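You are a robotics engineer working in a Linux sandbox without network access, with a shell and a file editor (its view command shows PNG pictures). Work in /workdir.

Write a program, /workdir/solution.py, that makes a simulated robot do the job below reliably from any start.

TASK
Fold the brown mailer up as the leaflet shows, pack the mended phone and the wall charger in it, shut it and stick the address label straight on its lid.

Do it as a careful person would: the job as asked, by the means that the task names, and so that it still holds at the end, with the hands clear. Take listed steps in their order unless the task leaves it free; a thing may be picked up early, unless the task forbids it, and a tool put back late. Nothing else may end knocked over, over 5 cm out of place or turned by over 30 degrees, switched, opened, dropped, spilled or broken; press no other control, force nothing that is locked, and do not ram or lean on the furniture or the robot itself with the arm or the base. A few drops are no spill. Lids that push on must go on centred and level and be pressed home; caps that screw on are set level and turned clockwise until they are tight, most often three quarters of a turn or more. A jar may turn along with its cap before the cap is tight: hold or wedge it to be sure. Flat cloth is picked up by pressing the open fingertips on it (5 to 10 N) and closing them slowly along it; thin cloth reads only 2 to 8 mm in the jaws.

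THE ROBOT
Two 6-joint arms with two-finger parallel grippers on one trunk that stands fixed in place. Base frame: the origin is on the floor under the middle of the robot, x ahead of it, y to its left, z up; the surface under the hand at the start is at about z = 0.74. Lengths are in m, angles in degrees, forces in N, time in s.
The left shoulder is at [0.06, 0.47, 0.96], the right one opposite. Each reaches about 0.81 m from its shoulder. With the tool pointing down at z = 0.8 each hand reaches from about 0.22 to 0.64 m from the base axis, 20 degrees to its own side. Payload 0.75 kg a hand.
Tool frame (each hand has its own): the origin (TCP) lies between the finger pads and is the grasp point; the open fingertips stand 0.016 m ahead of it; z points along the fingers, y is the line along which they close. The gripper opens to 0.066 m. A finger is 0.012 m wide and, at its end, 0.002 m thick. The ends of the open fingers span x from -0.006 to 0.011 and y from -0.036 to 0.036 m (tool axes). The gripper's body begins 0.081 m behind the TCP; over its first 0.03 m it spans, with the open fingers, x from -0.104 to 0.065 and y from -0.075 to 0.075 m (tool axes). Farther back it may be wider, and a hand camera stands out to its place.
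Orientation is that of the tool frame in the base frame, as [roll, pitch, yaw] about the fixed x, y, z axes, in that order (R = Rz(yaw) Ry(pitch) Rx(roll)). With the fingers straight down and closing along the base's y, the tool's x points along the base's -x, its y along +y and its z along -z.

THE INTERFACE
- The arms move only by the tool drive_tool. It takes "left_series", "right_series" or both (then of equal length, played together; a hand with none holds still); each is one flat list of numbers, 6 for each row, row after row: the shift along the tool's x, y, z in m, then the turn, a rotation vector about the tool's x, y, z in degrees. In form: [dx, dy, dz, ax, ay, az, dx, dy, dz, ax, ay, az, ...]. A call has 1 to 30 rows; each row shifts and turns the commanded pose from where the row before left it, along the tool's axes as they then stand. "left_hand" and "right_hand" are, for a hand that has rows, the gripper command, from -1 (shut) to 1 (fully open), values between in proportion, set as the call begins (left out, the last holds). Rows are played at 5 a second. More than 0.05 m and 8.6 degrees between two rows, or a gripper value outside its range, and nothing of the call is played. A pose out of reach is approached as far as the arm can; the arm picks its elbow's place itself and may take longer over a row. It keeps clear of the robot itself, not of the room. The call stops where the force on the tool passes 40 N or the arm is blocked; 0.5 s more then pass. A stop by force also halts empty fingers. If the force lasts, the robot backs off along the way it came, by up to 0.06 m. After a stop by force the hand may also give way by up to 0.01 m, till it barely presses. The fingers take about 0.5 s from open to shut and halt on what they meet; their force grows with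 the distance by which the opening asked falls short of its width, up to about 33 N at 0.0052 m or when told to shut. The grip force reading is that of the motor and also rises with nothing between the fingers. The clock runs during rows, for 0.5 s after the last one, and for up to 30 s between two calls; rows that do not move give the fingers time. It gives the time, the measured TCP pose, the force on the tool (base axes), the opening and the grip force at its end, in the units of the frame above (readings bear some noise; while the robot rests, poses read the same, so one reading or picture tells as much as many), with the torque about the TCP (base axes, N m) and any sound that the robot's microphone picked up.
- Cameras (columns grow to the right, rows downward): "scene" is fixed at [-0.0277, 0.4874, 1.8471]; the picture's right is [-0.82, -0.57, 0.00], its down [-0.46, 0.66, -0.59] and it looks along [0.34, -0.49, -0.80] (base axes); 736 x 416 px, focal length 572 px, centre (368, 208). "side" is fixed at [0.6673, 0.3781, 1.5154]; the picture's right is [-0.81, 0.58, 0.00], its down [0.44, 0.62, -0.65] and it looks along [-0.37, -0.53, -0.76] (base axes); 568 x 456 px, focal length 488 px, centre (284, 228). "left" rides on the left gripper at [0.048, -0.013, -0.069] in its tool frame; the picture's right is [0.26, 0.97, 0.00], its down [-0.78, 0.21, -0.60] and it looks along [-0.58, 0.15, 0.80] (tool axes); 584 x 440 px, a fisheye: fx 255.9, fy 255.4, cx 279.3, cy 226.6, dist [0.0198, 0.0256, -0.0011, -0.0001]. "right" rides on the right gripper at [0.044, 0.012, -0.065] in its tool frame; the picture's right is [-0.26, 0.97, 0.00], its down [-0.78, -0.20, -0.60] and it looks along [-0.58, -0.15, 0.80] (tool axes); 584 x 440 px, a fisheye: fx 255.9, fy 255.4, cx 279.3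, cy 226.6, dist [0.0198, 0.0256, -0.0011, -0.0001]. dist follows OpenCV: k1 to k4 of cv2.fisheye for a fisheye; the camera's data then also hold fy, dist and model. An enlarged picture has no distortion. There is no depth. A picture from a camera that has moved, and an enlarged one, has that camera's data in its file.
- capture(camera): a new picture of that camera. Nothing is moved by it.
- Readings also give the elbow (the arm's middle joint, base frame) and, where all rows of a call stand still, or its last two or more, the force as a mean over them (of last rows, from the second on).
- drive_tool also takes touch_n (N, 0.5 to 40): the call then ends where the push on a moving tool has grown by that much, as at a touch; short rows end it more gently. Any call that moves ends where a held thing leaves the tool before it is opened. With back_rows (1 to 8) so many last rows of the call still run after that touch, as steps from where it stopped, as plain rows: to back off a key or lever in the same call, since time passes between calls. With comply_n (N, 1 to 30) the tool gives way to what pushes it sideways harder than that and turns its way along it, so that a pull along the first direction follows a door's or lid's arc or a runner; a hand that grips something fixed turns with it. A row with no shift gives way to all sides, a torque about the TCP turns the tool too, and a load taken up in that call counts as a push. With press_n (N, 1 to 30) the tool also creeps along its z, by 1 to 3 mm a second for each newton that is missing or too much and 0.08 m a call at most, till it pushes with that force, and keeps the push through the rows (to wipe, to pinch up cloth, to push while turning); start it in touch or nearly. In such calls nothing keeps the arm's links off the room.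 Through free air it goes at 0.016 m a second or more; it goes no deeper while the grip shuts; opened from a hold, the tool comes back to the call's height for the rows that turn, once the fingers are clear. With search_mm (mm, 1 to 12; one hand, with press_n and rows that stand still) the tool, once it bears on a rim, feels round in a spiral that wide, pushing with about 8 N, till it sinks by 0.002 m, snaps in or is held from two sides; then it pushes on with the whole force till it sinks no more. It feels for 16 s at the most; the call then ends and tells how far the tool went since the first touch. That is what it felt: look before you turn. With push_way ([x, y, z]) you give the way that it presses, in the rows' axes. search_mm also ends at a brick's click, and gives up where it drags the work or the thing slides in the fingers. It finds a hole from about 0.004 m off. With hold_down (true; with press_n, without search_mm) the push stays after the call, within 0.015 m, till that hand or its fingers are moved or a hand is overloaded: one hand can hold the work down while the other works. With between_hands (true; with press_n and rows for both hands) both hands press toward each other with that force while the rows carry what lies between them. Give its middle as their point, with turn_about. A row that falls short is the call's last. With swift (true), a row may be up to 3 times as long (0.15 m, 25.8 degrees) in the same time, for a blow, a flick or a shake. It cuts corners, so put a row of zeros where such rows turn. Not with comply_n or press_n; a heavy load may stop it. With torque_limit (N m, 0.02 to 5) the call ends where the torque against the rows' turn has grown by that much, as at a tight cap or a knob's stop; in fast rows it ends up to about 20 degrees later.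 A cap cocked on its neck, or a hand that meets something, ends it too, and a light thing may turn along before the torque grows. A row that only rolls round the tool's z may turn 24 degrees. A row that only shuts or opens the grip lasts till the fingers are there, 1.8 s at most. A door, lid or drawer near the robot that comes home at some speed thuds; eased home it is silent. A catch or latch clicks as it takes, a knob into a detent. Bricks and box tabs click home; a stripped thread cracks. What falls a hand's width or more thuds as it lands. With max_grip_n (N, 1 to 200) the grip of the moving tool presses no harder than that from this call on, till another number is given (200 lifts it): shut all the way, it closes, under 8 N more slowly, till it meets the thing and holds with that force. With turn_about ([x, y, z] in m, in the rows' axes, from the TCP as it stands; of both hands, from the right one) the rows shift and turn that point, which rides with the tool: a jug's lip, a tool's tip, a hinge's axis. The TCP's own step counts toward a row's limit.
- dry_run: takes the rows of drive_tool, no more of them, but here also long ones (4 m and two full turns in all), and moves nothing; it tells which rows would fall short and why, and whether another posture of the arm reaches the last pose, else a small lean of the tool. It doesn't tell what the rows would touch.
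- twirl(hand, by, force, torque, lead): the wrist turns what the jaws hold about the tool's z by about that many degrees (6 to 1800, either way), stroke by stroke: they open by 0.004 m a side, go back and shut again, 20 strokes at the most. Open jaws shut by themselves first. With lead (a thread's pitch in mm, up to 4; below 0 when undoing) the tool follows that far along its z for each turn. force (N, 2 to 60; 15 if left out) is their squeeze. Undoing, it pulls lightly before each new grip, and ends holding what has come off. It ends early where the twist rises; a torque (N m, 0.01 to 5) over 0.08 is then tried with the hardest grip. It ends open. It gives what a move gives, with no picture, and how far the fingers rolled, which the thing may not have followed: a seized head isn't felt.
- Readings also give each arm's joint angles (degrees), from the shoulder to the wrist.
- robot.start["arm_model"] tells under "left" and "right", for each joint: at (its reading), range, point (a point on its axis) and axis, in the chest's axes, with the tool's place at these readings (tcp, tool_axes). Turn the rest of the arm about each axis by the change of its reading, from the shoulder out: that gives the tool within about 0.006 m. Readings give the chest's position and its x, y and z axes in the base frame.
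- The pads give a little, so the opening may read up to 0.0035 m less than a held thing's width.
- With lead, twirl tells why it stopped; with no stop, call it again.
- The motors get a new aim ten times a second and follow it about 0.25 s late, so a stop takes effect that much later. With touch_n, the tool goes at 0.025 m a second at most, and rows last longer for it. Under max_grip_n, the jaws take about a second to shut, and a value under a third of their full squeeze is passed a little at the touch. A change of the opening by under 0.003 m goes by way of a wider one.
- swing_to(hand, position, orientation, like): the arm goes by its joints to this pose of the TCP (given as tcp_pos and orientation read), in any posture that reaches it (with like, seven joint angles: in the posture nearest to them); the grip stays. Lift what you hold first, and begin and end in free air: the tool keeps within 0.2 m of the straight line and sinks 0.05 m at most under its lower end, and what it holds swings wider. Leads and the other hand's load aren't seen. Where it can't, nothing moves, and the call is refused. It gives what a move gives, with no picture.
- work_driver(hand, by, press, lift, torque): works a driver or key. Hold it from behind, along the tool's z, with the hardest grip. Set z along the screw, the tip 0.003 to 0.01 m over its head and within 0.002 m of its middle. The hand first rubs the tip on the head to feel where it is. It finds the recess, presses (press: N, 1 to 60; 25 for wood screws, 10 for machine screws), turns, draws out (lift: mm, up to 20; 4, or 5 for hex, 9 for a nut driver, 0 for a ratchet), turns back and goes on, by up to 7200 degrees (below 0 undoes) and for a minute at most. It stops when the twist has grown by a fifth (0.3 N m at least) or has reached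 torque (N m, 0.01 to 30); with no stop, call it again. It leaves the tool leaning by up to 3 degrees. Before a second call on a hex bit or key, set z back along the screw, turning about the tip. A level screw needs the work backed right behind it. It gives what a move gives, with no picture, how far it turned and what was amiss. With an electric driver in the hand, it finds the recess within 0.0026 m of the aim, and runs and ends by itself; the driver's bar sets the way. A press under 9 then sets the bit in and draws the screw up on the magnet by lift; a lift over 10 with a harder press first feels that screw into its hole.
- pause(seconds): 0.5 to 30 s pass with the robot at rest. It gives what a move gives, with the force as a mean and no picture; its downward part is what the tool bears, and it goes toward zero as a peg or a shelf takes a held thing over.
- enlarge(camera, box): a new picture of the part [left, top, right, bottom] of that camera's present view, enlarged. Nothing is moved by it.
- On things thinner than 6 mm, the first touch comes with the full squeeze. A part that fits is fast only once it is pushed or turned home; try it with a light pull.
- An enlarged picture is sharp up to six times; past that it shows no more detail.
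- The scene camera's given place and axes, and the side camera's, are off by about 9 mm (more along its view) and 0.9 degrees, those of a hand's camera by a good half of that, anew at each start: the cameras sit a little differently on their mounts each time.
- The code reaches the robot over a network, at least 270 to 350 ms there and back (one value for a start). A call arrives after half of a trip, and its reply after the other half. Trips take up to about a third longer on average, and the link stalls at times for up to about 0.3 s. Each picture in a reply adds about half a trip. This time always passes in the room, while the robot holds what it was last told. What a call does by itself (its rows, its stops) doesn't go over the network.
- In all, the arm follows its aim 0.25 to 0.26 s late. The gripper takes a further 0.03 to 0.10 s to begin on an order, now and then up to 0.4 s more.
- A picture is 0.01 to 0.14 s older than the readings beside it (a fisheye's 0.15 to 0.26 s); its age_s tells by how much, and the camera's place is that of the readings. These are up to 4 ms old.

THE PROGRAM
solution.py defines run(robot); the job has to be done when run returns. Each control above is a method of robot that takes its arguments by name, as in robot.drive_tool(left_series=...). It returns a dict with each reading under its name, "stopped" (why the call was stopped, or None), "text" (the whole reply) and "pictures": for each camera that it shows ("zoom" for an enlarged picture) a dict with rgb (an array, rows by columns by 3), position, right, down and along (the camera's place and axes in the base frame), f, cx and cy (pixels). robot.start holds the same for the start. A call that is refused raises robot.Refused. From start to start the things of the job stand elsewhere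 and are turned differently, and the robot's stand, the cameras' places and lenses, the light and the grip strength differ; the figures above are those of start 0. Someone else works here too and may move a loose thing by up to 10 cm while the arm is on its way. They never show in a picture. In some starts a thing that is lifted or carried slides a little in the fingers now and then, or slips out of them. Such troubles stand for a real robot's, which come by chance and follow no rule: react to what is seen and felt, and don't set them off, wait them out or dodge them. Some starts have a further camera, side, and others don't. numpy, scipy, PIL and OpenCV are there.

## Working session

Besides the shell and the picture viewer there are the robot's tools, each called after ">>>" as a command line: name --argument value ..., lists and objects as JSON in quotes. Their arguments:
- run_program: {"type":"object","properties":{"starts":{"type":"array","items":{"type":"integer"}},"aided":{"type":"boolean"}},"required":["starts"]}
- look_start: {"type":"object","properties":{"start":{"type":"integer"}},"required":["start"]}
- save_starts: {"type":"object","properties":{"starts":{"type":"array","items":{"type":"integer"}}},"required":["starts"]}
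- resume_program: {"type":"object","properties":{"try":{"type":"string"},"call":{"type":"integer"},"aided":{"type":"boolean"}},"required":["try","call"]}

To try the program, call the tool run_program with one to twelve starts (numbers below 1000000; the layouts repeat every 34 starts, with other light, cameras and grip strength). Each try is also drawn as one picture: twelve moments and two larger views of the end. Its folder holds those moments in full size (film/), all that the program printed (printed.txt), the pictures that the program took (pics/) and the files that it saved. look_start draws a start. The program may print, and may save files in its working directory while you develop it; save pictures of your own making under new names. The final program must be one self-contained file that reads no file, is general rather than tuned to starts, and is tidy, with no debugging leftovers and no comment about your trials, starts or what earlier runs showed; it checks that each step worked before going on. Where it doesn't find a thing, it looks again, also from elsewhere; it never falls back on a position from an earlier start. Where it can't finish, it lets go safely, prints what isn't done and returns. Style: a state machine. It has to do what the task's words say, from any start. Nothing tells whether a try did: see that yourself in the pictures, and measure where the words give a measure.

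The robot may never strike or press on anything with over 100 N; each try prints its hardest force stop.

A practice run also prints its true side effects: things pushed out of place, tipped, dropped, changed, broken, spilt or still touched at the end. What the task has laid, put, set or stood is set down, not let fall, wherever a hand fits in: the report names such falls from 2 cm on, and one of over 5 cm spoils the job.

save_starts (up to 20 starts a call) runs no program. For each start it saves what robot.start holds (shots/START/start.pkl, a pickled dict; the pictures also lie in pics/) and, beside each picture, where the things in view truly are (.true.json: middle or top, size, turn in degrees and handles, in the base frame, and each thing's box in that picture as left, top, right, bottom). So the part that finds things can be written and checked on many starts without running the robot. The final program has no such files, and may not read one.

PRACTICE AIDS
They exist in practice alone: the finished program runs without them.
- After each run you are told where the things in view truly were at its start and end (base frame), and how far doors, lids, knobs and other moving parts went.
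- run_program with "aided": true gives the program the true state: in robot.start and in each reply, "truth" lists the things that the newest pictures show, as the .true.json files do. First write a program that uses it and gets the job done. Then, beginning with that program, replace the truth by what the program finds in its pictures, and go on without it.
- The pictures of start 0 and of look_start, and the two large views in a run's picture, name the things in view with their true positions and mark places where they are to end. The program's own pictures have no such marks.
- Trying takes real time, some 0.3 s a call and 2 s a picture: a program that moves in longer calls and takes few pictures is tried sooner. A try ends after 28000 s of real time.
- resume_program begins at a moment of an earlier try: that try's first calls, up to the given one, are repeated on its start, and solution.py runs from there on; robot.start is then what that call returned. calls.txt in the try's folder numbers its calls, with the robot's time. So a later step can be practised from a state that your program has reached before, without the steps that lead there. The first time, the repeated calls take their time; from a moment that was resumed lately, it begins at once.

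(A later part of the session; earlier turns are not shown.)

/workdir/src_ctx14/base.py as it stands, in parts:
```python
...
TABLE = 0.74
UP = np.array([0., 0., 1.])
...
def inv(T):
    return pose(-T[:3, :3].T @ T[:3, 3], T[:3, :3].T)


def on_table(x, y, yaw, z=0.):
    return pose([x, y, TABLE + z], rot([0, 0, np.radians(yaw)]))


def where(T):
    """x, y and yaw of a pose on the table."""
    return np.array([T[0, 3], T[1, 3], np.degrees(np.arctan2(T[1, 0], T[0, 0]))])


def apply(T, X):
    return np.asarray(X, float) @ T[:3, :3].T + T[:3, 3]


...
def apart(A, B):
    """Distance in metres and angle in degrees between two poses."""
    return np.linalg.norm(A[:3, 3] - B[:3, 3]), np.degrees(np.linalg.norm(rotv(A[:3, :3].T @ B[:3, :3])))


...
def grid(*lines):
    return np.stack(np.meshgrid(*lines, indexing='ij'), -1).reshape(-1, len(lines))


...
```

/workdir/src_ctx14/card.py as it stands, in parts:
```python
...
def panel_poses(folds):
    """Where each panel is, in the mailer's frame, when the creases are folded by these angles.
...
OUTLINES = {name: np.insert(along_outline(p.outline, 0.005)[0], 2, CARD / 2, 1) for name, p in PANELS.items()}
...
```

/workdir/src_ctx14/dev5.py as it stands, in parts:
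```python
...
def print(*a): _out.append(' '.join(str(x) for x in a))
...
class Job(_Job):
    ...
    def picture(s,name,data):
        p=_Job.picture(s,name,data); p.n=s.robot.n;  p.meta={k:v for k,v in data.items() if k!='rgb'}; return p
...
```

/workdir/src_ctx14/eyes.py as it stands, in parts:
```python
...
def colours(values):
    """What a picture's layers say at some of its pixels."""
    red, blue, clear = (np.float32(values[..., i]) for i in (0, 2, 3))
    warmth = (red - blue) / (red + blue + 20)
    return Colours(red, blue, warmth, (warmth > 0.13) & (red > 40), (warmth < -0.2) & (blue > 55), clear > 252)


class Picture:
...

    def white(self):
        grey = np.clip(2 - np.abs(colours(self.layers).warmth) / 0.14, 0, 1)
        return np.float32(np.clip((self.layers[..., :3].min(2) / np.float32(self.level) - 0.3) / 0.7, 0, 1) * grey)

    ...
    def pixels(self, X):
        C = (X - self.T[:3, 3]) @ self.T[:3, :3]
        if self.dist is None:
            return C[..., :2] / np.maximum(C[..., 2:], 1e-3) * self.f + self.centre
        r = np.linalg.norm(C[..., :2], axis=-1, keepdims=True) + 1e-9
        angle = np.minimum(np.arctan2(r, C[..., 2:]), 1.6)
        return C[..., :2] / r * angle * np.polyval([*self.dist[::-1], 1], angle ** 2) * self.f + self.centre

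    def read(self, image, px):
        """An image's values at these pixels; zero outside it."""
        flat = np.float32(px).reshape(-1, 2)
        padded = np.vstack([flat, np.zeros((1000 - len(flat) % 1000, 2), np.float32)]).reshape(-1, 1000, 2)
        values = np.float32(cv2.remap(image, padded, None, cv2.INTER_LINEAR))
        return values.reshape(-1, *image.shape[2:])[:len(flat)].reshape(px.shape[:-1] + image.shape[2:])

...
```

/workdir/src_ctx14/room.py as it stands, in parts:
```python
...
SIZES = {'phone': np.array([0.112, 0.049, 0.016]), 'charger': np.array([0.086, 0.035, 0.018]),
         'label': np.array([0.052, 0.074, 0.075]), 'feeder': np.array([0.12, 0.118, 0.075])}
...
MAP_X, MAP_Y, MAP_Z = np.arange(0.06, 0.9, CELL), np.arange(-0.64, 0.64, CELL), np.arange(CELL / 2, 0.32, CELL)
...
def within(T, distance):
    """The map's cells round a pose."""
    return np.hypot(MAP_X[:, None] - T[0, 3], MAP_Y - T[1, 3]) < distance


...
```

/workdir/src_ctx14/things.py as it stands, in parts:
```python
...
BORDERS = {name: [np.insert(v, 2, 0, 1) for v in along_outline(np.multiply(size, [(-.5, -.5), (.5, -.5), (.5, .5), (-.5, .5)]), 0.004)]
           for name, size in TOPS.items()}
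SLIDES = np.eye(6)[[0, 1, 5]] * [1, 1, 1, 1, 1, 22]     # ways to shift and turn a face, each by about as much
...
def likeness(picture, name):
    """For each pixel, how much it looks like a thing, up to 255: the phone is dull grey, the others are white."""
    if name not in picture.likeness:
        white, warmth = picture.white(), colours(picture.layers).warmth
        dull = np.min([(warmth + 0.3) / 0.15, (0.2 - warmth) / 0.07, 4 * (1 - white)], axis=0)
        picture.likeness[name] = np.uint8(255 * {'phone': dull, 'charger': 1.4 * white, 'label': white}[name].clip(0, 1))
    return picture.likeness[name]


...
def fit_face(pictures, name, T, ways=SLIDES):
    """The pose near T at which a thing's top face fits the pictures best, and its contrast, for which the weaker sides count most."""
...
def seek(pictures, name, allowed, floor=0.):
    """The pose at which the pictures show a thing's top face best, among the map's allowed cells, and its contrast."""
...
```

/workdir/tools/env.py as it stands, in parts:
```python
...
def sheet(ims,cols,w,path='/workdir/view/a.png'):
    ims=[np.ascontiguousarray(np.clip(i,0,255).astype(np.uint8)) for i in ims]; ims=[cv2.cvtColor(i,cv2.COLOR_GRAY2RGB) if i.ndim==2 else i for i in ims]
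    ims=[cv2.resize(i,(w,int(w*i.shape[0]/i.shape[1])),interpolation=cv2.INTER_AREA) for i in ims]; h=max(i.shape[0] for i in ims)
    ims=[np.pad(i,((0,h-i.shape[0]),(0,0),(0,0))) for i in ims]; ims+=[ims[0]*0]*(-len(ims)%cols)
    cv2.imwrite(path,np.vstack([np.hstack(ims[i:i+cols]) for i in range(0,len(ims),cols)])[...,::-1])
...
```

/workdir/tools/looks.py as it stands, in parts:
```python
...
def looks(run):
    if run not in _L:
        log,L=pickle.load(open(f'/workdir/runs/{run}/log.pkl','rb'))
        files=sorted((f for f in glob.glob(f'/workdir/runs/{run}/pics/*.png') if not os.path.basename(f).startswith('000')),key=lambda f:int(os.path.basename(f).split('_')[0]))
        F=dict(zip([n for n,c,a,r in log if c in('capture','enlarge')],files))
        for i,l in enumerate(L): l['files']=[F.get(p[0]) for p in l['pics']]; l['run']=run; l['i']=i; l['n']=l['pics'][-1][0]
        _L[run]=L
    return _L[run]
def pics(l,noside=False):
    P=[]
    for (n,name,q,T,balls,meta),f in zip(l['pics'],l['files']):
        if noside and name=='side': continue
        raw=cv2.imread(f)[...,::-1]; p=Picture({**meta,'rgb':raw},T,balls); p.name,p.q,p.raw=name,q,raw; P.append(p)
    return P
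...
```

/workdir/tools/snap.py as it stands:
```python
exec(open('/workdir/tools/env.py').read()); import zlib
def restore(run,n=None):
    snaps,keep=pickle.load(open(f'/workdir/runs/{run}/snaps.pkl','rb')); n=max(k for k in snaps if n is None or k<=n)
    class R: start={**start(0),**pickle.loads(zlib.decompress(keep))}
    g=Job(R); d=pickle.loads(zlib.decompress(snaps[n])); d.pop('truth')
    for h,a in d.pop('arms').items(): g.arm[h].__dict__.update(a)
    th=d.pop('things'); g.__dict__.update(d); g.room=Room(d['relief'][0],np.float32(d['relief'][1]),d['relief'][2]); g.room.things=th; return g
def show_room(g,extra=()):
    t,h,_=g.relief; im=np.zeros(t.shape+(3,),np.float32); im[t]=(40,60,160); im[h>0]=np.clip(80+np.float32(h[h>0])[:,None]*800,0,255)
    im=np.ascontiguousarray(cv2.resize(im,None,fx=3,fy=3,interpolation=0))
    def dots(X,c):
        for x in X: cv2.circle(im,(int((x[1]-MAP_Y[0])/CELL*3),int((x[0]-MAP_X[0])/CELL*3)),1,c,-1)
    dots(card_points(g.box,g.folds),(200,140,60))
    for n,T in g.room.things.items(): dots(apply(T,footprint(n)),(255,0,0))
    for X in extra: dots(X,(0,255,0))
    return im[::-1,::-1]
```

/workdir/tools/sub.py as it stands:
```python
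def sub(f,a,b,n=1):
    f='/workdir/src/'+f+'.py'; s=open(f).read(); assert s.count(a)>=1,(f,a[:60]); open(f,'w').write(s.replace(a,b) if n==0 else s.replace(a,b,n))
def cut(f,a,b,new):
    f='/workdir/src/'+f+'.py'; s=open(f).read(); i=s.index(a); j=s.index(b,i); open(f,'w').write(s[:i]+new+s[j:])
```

```bash
cd /workdir; for s in 3 6; do echo "#### $s"; awk '/== .* pack/{f=1} f' runs/085_start$s/out.txt | cut -c1-200 | head -60; done
```

```text
#### 3
== #879 t1336 pack
  #885 find104 phone [ 558.8 -197.    60.6] c0.78 err(-2,-3,-8,0.4)
room 0 [337.5 -60.  -95. ] 16
  #899 look106 b0.75 front>90/0.8
  #904 find107 phone [ 559.3 -201.3   61.3] c0.50 err(1,-0,-8,-0.2)
  #927 packed109 phone [339.9 -62.  -96.8] c0.25 err(-3,2,-8,0.9) inbox[ 2.6  3.9 11. ] 179.5 t0
  #934 find111 charger [ 456.7 -176.9  -35.7] c0.14 err(11,-3,-9,-0.3)
  #934 find112 charger [ 467.  -174.5 -103.8] c0.14 err(11,-0,-9,67.8)
  #939 find113 charger [ 467.  -174.5 -103.8] c0.14 err(11,-0,-9,67.8)
  #944 find114 charger [ 467.4 -176.7 -123.8] c0.16 err(9,2,-9,87.8)
  #949 find115 charger [ 467.4 -176.7 -123.8] c0.16 err(9,2,-9,87.8)
  #954 find116 charger [ 455.5 -179.1  -34.3] c0.19 err(11,-0,-9,-1.6)
  !! [('pack', 2315), ('find', 1586), ('search', 1576)] lid=-43 Rwing=93 tuck=59 front=86
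pack: the charger is not found
== #965 t1523 pack
  #973 find120 charger [ 457.  -176.5  -35.7] c0.09 err(11,-3,-9,-0.3)
  #973 find121 charger [ 468.4 -174.8 -123.9] c0.10 err(11,2,-9,88.0)
  #978 find122 charger [ 468.4 -174.8 -123.9] c0.10 err(11,2,-9,88.0)
  #981 find123 charger [ 467.8 -176.4 -125.8] c0.11 err(9,2,-9,89.8)
  #984 find124 charger [ 467.8 -176.4 -125.8] c0.11 err(9,2,-9,89.8)
  #989 find125 charger [ 454.8 -179.9  -34.4] c0.14 err(11,1,-9,-1.5)
  !! [('pack', 2315), ('find', 1586), ('search', 1576)] 
pack: the charger is not found
== #998 t1599 pack
  #1002 look128 b0.79 OFF(3,-1,-0.0)
  #1006 find129 charger [ 457.1 -176.6  -36.9] c0.09 err(11,-3,-9,1.0)
  #1006 find130 charger [ 468.6 -175.1   52.7] c0.10 err(-11,-3,-9,-88.6)
  #1011 find131 charger [ 468.6 -175.1   52.7] c0.10 err(-11,-3,-9,-88.6)
  #1014 find132 charger [ 467.8 -175.8 -120.2] c0.11 err(10,2,-9,84.2)
  #1017 find133 charger [ 455.1 -179.8  -35.7] c0.15 err(11,1,-9,-0.3)
  #1022 find134 charger [ 455.1 -179.9  -35.7] c0.17 err(11,1,-9,-0.3)
  !! [('pack', 2315), ('find', 1586), ('search', 1576)] box(-3,1,0) 
pack: the charger is not found
== #1031 t1678 pack
  #1039 find138 charger [ 457.1 -176.6  -36.9] c0.09 err(11,-3,-9,1.0)
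  #1039 find139 charger [ 467.  -174.8   84.3] c0.09 err(-11,2,-9,59.7)
  #1044 find140 charger [ 468.7 -175.3   53.2] c0.10 err(-11,-3,-9,-89.2)
  #1047 find141 charger [ 467.7 -176.6 -125.2] c0.11 err(9,2,-9,89.3)
  #1050 find142 charger [ 455.5 -179.6  -35. ] c0.21 err(11,0,-9,-0.9)
  #1055 find143 charger [ 455.2 -180.   -35. ] c0.22 err(11,1,-9,-0.9)
  !! [('pack', 2315), ('find', 1586), ('search', 1576)] 
pack: the charger is not found
== #1064 t1756 end {'Lbear': 89, 'Lwing': 90, 'back': 84, 'Louter': 90, 'Ltop': 90, 'Rbear': 89, 'lid': -43, 'Rwing': 93, 'Linner': 90, 'Router': 90, 'Rtop': 90, 'Rinner': 90, 'Lfear': 89, 'tuck': 59,
#### 6
== #782 t1176 pack
  #790 find91 phone [ 552.1 -273.   -78.1] c0.55 err(3,-0,-8,-0.4)
room 0 None 16
  #798 look92 b0.77 front>91/0.9
  #803 find93 phone [ 552.8 -273.9  -78.1] c0.52 err(2,-1,-8,-0.4)
route 50 -6
  #826 packed95 phone [366.8 -18.4 -96.2] c0.08 err(59,1,-8,-1.3) inbox[ 3.4  0.4 11. ] 179.4 t0
  #829 packed96 phone [ 347.6 -103.8 -176.5] c0.08 err(-15,-26,-8,79.0) inbox[ 3.4  0.4 11. ] 179.4 t0
  !! [('pack', 2331)] front=86 lid=-41 Rwing=93 tuck=59
pack: the phone is not in the box
  #840 look98 b0.78 Rwing>53 BAD{'Rwing': (53, 93)}
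== #840 t1255 pack
  #844 look99 b0.78 BAD{'Rwing': (53, 93)}
  #848 packed100 phone [ 348.2 -122.7 -148.2] c0.07 err(-35,-32,-8,50.7) inbox[ 3.3  0.4 11. ] 179.5 t0
  #851 packed101 phone [ 341.3 -116.6 -130.2] c0.05 err(-43,-10,-8,32.7) inbox[ 3.3  0.4 11. ] 179.5 t0
  #854 find102 phone [354.  -69.6 -82.6] c0.07 err(9,6,-5,-14.9)
  #854 find103 phone [403.6  -2.2 -76.4] c0.14 err(63,-59,-5,-21.1)
  #857 find104 phone [403.6  -2.2 -76.4] c0.14 err(63,-59,-5,-21.1)
  #860 find105 phone [403.6  -2.2 -76.4] c0.14 err(63,-59,-5,-21.1)
  #863 find106 phone [403.6  -2.2 -76.4] c0.14 err(63,-59,-5,-21.1)
  #866 find107 phone [403.6  -2.2 -76.4] c0.14 err(63,-59,-5,-21.1)
  !! [('pack', 2315), ('find', 1586), ('search', 1576)] 
pack: the phone is not found
  #871 look108 b0.76 BAD{'Rwing': (54, 93)}
  #875 look109 b0.76 BAD{'Rwing': (54, 93)}
== #875 t1324 pack
  #879 look110 b0.76 BAD{'Rwing': (54, 93)}
  #883 packed111 phone [ 315.  -121.8  -78.7] c0.10 err(-34,54,-8,-18.8) inbox[ 3.3  0.4 11. ] 179.5 t0
  #886 packed112 phone [ 334.1 -115.9 -122.7] c0.07 err(-47,2,-8,25.2) inbox[ 3.3  0.4 11. ] 179.5 t0
  #889 find113 phone [353.1 -66.2 -82.6] c0.06 err(12,7,-5,-14.9)
  #889 find114 phone [ 177.6 -155.4  -91.1] c0.15 err(-81,182,-5,-6.4)
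  #892 find115 phone [ 177.6 -155.4  -91.1] c0.15 err(-81,182,-5,-6.4)
  #895 find116 phone [ 177.6 -155.4  -91.1] c0.15 err(-81,182,-5,-6.4)
  #898 find117 phone [ 177.6 -155.4  -91.1] c0.15 err(-81,182,-5,-6.4)
  #901 find118 phone [ 177.6 -155.4  -91.1] c0.15 err(-81,182,-5,-6.4)
  !! [('pack', 2315), ('find', 1586), ('search', 1576)] 
pack: the phone is not found
  #906 look119 b0.77 BAD{'Rwing': (54, 93)}
  #910 look120 b0.77 BAD{'Rwing': (53, 93)}
== #910 t1399 pack
  #914 look121 b0.77 BAD{'Rwing': (53, 93)}
  #918 packed122 phone [ 342.8 -111.8 -160.7] c0.08 err(-29,-26,-8,63.2) inbox[ 3.3  0.4 11. ] 179.5 t0
  #921 packed123 phone [358.8 -76.4 -98.1] c0.07 err(1,2,-8,0.6) inbox[ 3.3  0.4 11. ] 179.5 t0
  #924 find124 phone [360.3 -67.  -94. ] c0.08 err(10,2,-5,-3.5)
  #924 find125 phone [178.1  27.3 -90.8] c0.14 err(102,184,-5,-6.7)
  #927 find126 phone [ 348.3 -149.5   -4.3] c0.19 err(7,73,-5,86.8)
  #930 find127 phone [ 348.3 -149.5   -4.3] c0.19 err(7,73,-5,86.8)
  #933 find128 phone [ 348.3 -149.5   -4.3] c0.19 err(7,73,-5,86.8)
  #936 find129 phone [ 348.3 -149.5   -4.3] c0.19 err(7,73,-5,86.8)
  !! [('pack', 2315), ('find', 1586), ('search', 1576)] 
pack: the phone is not found
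  #941 look130 b0.76 BAD{'Rwing': (54, 93)}
  #945 look131 b0.76 BAD{'Rwing': (54, 93)}
== #945 t1473 end {'Louter': 90, 'Ltop': 90, 'Lbear': 89, 'Linner': 90, 'Lfear': 89, 'back': 83, 'Lwing': 91, 'front': 86, 'lid': -41, 'Rwing': 93, 'Rbear': 89, 'Rinner': 95, 'Rtop': 85, 'Router': 90,
```

```bash
cd /workdir; export OMP_NUM_THREADS=1; cat /tmp/v2.py; cat tools/looks.py; cat tools/env.py | head -50
```

```text
exec(open('/workdir/tools/looks.py').read())
ims=[]
for a in sys.argv[2:]:
    run,i,*names=a.split(':'); l=looks(run if '_' in run else '083_start'+run)[int(i)]
    ims+=[tag(p.raw,f'{run}:{i} {l["kind"]} {p.name}') for p in pics(l) if not names or p.name[:2] in names]
sheet(ims,int(sys.argv[1]),1800//int(sys.argv[1]))
exec(open('/workdir/tools/snap.py').read())
_L={}
def looks(run):
    if run not in _L:
        log,L=pickle.load(open(f'/workdir/runs/{run}/log.pkl','rb'))
        files=sorted((f for f in glob.glob(f'/workdir/runs/{run}/pics/*.png') if not os.path.basename(f).startswith('000')),key=lambda f:int(os.path.basename(f).split('_')[0]))
        F=dict(zip([n for n,c,a,r in log if c in('capture','enlarge')],files))
        for i,l in enumerate(L): l['files']=[F.get(p[0]) for p in l['pics']]; l['run']=run; l['i']=i; l['n']=l['pics'][-1][0]
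        _L[run]=L
    return _L[run]
def pics(l,noside=False):
    P=[]
    for (n,name,q,T,balls,meta),f in zip(l['pics'],l['files']):
        if noside and name=='side': continue
        raw=cv2.imread(f)[...,::-1]; p=Picture({**meta,'rgb':raw},T,balls); p.name,p.q,p.raw=name,q,raw; P.append(p)
    return P
def true_state(l):
    t=l['truth']; f={**l['folds'],**t['folds'],'floor':t['tilt']*(t['tilt']>4)}; return t['box'],f
def abbr(k): return k.replace('left ','L').replace('right ','R').replace('front ear','fear').replace('back ear','bear')
def draw(fit,scale=1):
    ims=[]
    for v,s in fit.views():
        im=cv2.resize(v.raw,None,fx=scale,fy=scale,interpolation=cv2.INTER_CUBIC).astype(np.float32); im[...,1]+=25*(1.-cv2.resize(v.clear,None,fx=scale,fy=scale)); im=np.clip(im,0,255).astype(np.uint8)
        e=match_edges(v,fit.box,fit.folds,int(np.clip(1.5*s+1,3,20)))
        for q,w in zip(v.pixels(e.X),e.strength): cv2.circle(im,tuple(((q.clip(-9,3000)+.5)*scale).astype(int)),1,(0,255,0) if w>.3 else (255,0,0),-1)
        ims.append(tag(im,v.name))
    return ims
def diff(l,box,folds,tol=4):
    B,F=true_state(l); d=where(inv(B)@box)*[1e3,1e3,1]
    return d,{abbr(k):(round(folds[k]),round(F[k])) for k in l['truth']['fresh']+['floor'] if abs(folds[k]-F[k])>tol}
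def snapped(F): return {k:0 if abs(v)<3.5 else v for k,v in F.items()}
import sys,pickle,glob,json,time; RESUME=None
import os
for f in ('base','motion','shape','card','room','eyes','track','things','poses','bench','sight','plan','job'):
    if os.path.exists(f'/workdir/src/{f}.py'): exec(compile(open(f'/workdir/src/{f}.py').read(),f,'exec'))
np.set_printoptions(precision=3,suppress=True,linewidth=170)
def things(k):
    out={}
    for f in glob.glob(f'/workdir/shots/{k%34}/pics/*.true.json'):
        for t in json.load(open(f))['things']: out[t['name']]=t
    return out
def start(k): return pickle.load(open(f'/workdir/shots/{k}/start.pkl','rb'))
def sheet(ims,cols,w,path='/workdir/view/a.png'):
    ims=[np.ascontiguousarray(np.clip(i,0,255).astype(np.uint8)) for i in ims]; ims=[cv2.cvtColor(i,cv2.COLOR_GRAY2RGB) if i.ndim==2 else i for i in ims]
    ims=[cv2.resize(i,(w,int(w*i.shape[0]/i.shape[1])),interpolation=cv2.INTER_AREA) for i in ims]; h=max(i.shape[0] for i in ims)
    ims=[np.pad(i,((0,h-i.shape[0]),(0,0),(0,0))) for i in ims]; ims+=[ims[0]*0]*(-len(ims)%cols)
    cv2.imwrite(path,np.vstack([np.hstack(ims[i:i+cols]) for i in range(0,len(ims),cols)])[...,::-1])
def tag(im,t): im=np.ascontiguousarray(np.clip(im,0,255).astype(np.uint8)); cv2.putText(im,str(t),(3,18),0,.6,(255,255,0),2); return im
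def load_tour(d,noside=False):
    class R: start=pickle.load(open(d+'/start.pkl','rb'))
    if noside: R.start['pictures'].pop('side',None)
    g=Job(R); g.box=find_blank([g.picture(n,x) for n,x in g.cameras.items()])[1]; P=[]
    for n,q,balls,data in pickle.load(open(d+'/tour.pkl','rb')):
        if noside and n=='side': continue
        p=Picture(data,g.eye(n,q),balls); p.name,p.q,p.raw=n,q,data['rgb']; P.append(p)
    return g,P
def overlay(p,box,folds,reach=3,scale=1):
    im=cv2.resize(p.raw,None,fx=scale,fy=scale,interpolation=cv2.INTER_CUBIC).astype(np.float32); im[...,1]+=40*(1-cv2.resize(p.clear,None,fx=scale,fy=scale)); im=np.clip(im,0,255).astype(np.uint8)
    X,*_=edges_in_view(folds,apply(inv(box),p.T[:3,3]))
    for q in p.pixels(apply(box,X)): cv2.circle(im,tuple(((q.clip(-9,3000)+.5)*scale).astype(int)),1,(255,0,0),-1)
    return im
TOURS={int(d.split('start')[1]):d for d in glob.glob('/workdir/runs/071_*')}

def cal(k):
    g,P=load_tour(TOURS[k]); box,mount,arms=pickle.load(open(TOURS[k]+'/cal.pkl','rb'))
    g.box,g.mount=box,mount
    for s,(o,b) in arms.items(): g.arm[s].offset,g.arm[s].base=o,b
    for p in P: p.T=g.eye(p.name,p.q)
    return g,P
```

```bash
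cd /workdir; export OMP_NUM_THREADS=1; python3 /tmp/v2.py 4 085_start3:116 085_start6:96
```

```text
(no output)
```

View /workdir/view/a.png

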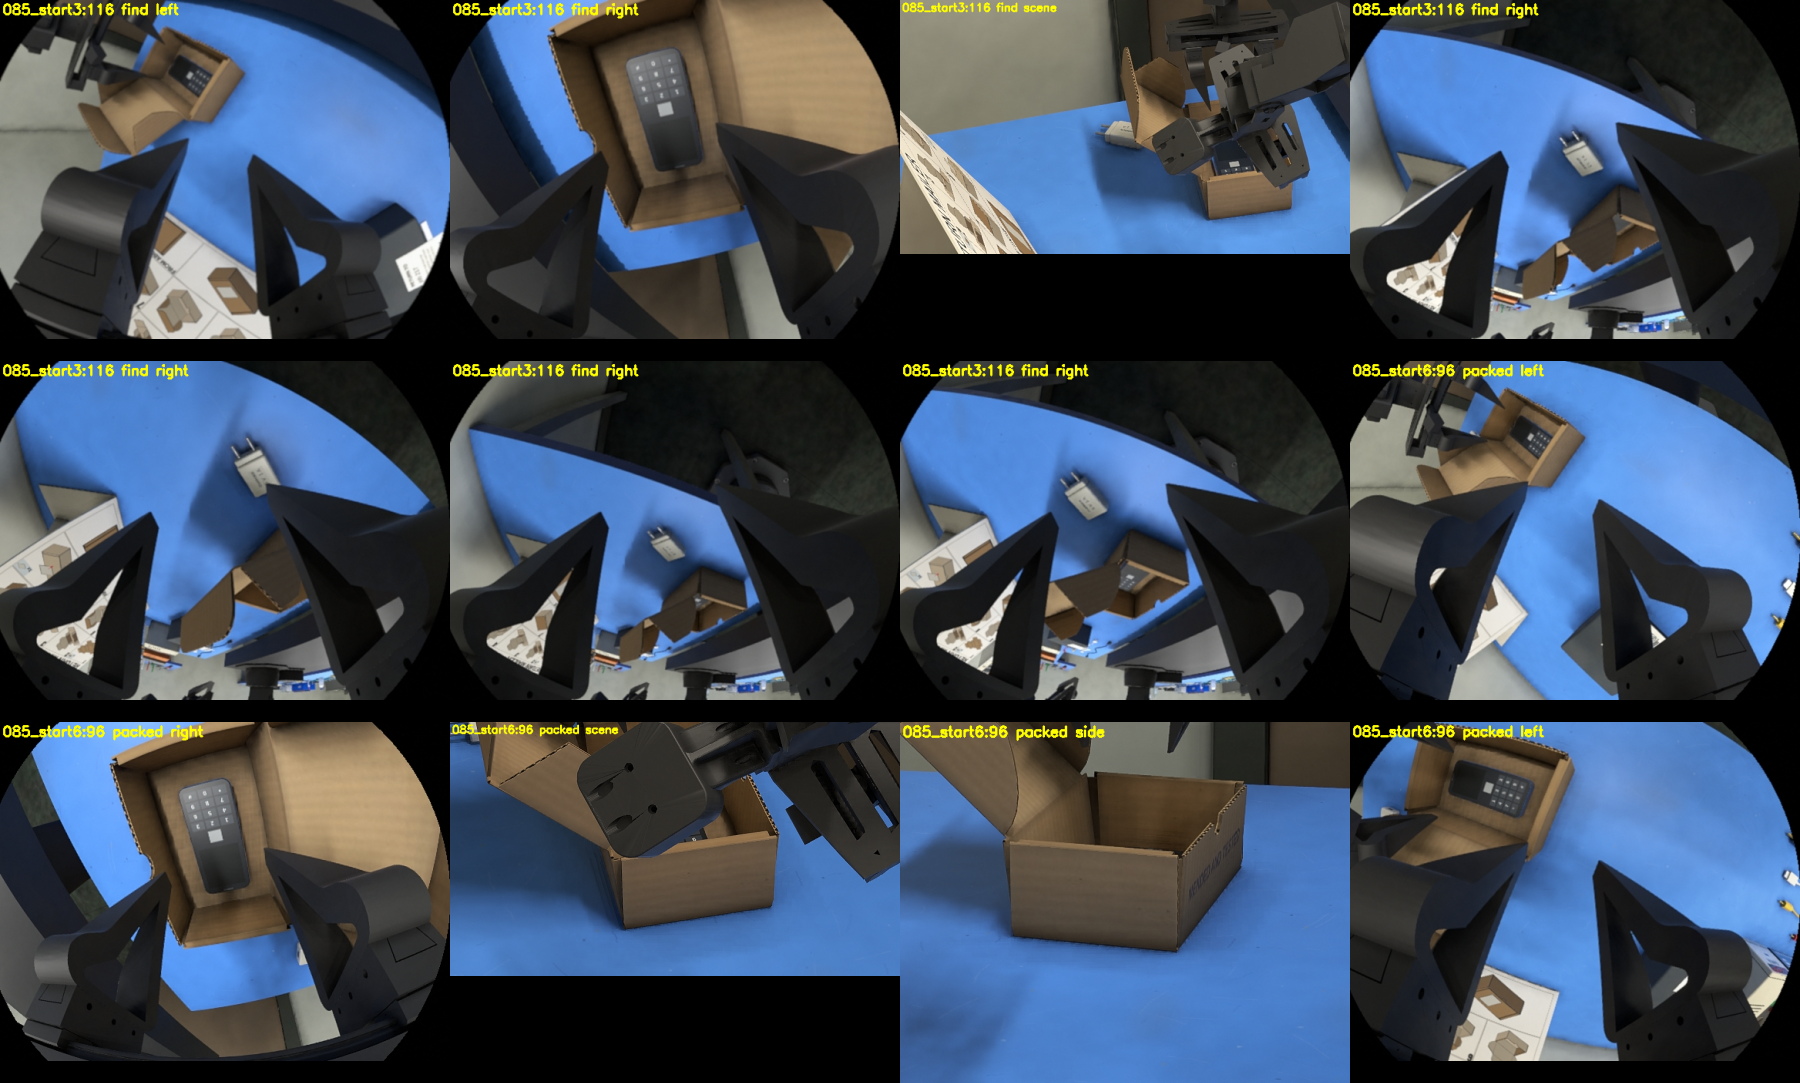

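```bash
cd /workdir; export OMP_NUM_THREADS=1; cat > tools/evf.py <<'E'
# evf.py RUN... : the finder on saved looks: contrast at the find, its error, and the best false place
exec(open('/workdir/tools/looks.py').read())
def hide(picture, box, folds, spot):
    for name, T in panel_poses(folds).items():
        if np.prod(apply(inv(box @ T), [picture.T[:3, 3], spot])[:, 2]) < 0:
            cv2.fillPoly(picture.clear, [np.int32(picture.pixels(apply(box @ T, OUTLINES[name])).clip(-999, 2000))], 0)
cells=grid(MAP_X,MAP_Y,[TABLE]); o=[]
for run in sys.argv[1:]:
    L=looks(run); seen=set(); o=[]
    for l in L:
        if l['kind'] not in('find','packed') or l['name']=='label': continue
        key=(l['name'],l['kind'],l['state'],len(l['pics']))
        if key in seen or len(l['pics'])>5 and l['state']!='survey': continue
        seen.add(key); n=l['name']; t=l['truth']['things'][n]
        if not t: continue
        G=l['truth']['D']@on_table(*t['centre'][:2],t['yaw']); floor=t['centre'][2]-TABLE-SIZES[n][2]/2; floor*=floor>.002
        P=pics(l,'noside' in os.environ); P=[p for p in P]
        for p in P: hide(p,l['box'],l['folds'],G[:3,3]+UP*(floor+SIZES[n][2]))
        if l['kind']=='packed': al=(np.abs(apply(inv(l['box']),cells)[:,:2])<[.06,.036]).all(1).reshape(len(MAP_X),-1)
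        else: al=within(G,.2)&(MAP_X[:,None]>.2)&(MAP_X[:,None]<.66)
        T,c=seek(P,n,al,floor); e=apply(inv(T),G[:3,3])*1000; e[0]=abs(e[0])-9*(n=='charger'); a=(where(G)[2]-where(T)[2]+90)%180-90
        f=seek(P,n,al&~within(G,.06),floor)[1] if l['kind']=='find' else seek(P,'charger' if n=='phone' else 'phone',al,.0186)[1]
        o.append(f"{l['i']}{l['kind'][0]}{n[0]}{len(P)} {c:.2f}/{f:.2f}"+(f' E({e[0]:.0f},{e[1]:.0f},{a:.0f})' if np.abs(np.r_[e[:2]/[6,4],a/5]).max()>1 else ''))
    print(run,' | '.join(o),flush=True)
E
python3 - <<'E'
exec(open('/workdir/tools/sub.py').read())
sub('things',"""        picture.likeness[name] = np.uint8(255 * {'phone': dull, 'charger': 1.4 * white, 'label': white}[name].clip(0, 1))""",
"""        picture.likeness[name] = np.uint8(255 * {'phone': dull, 'charger': picture.white(0.25, 0.6), 'label': white}[name].clip(0, 1))""")
sub('eyes',"""    def white(self):
        grey = np.clip(2 - np.abs(colours(self.layers).warmth) / 0.14, 0, 1)
        return np.float32(np.clip((self.layers[..., :3].min(2) / np.float32(self.level) - 0.3) / 0.7, 0, 1) * grey)""",
"""    def white(self, least=0.3, full=1.):
        \"\"\"How white each pixel is, between two shares of the table's brightness.\"\"\"
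        grey = np.clip(2 - np.abs(colours(self.layers).warmth) / 0.14, 0, 1)
        return np.float32(np.clip((self.layers[..., :3].min(2) / np.float32(self.level) - least) / (full - least), 0, 1) * grey)""")
E
(timeout 560 python3 tools/evf.py 085_start3 085_start7 085_start25 085_start1 > /tmp/f1.txt 2>&1 & timeout 560 python3 tools/evf.py 085_start6 085_start24 085_start4 084_start5 085_start9 > /tmp/f2.txt 2>&1; wait); cat /tmp/f1.txt /tmp/f2.txt
```

```text
085_start3 2fp28 0.59/0.12 | 3fc28 0.68/0.11 | 69fp4 0.57/0.14 E(1,5,-0) | 104fp3 0.78/0.19 | 107fp4 0.70/0.07 | 109pp4 0.38/0.20 | 111fc3 0.26/0.21 | 113fc4 0.26/0.18 | 114fc5 0.25/0.18
085_start7 2fp34 0.69/0.11 | 3fc34 0.65/0.09 | 78fp2 0.19/0.19 E(1,154,-42) | 81fp3 0.84/0.12 | 83pp3 0.58/0.15 | 85fc3 0.50/0.14 | 90fc2 0.89/0.20 | 92pc3 0.38/0.23 E(6,0,1)
085_start25 2fp30 0.66/0.11 | 3fc30 0.63/0.20 | 5fc3 0.71/0.23 | 6fc4 0.59/0.20 | 88fp3 0.81/0.36 | 96fp4 0.78/0.23 | 98pp3 0.53/0.08 | 100fc4 0.65/0.10 | 104pc4 0.37/0.23
085_start1 2fp26 0.69/0.10 | 3fc26 0.66/0.18
085_start6 2fp26 0.51/0.11 | 3fc26 0.71/0.17 | 91fp4 0.63/0.20 | 95pp4 0.39/0.22 | 96pp5 0.39/0.22 | 102fp3 0.30/0.14 | 105fp5 0.24/0.14
085_start24 2fp30 0.48/0.13 | 3fc30 0.64/0.06 | 5fp3 0.86/0.13 | 85fp3 0.92/0.15 E(2,4,0) | 89pp3 0.59/0.30 | 91fc4 0.77/0.07 | 93fc3 0.85/0.07 | 96pc3 0.45/0.34
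085_start4 2fp28 0.41/0.13 | 3fc28 0.75/0.11 | 5fc4 0.76/0.13 | 6fc3 0.83/0.11 | 7fp4 0.72/0.13 | 8fp2 0.91/0.09 | 72fp4 0.60/0.13 | 74fp3 0.63/0.14 | 76pp4 0.44/0.16 | 78fc3 0.87/0.03 | 86pc4 0.67/0.10
084_start5 2fp28 0.50/0.11 | 3fc28 0.71/0.12 | 5fc3 0.65/0.13 | 83fp3 0.91/0.18 | 87pp4 0.45/0.13 | 89fc3 0.71/0.08 | 90fc4 0.74/0.03 | 92pc4 0.60/0.22
085_start9 2fp28 0.65/0.12 | 3fc28 0.68/0.18 | 6fp3 0.86/0.20 | 11fc3 0.60/0.16
```

```bash
cd /workdir; export OMP_NUM_THREADS=1; cat > /tmp/v3.py <<'E'
exec(open('/workdir/tools/evf.py').read().split('cells=')[0])
l=looks(sys.argv[1])[int(sys.argv[2])]; n=l['name']; t=l['truth']['things'][n]; G=l['truth']['D']@on_table(*t['centre'][:2],t['yaw']); floor=t['centre'][2]-TABLE-SIZES[n][2]/2; floor*=floor>.002
P=pics(l); a=[];b=[]
for p in P: hide(p,l['box'],l['folds'],G[:3,3]+UP*(floor+SIZES[n][2]))
T,c=seek(P,n,within(G,.03),floor); print(c)
for p in P:
    c=p.pixels(T[:3,3]).astype(int); r=int(p.f[0]*.08/apart(p.T,T)[0]); x0,y0=c-r
    im=p.raw.copy(); lk=np.dstack([likeness(p,n),likeness(p,n),255*(1-p.clear)]); M=np.float32([[150/r,0,-x0*150/r],[0,150/r,-y0*150/r]])
    im,lk=[cv2.warpAffine(np.uint8(i),M,(300,300)) for i in (im,lk)]
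    for q in p.pixels(apply(T,BORDERS[n][0])): cv2.circle(lk,tuple(((q-[x0,y0])*150/r).clip(-9,999).astype(int)),1,(255,0,0),-1)
    a.append(tag(im,f'{p.name} {fit_face([p],n,T,SLIDES*0)[1]:.2f} L{p.level:.0f}')); b.append(tag(lk,im[150,150]))
sheet(a+b,len(a),250)
E
python3 /tmp/v3.py 085_start3 116
```

```text
0.44534305698558724
```

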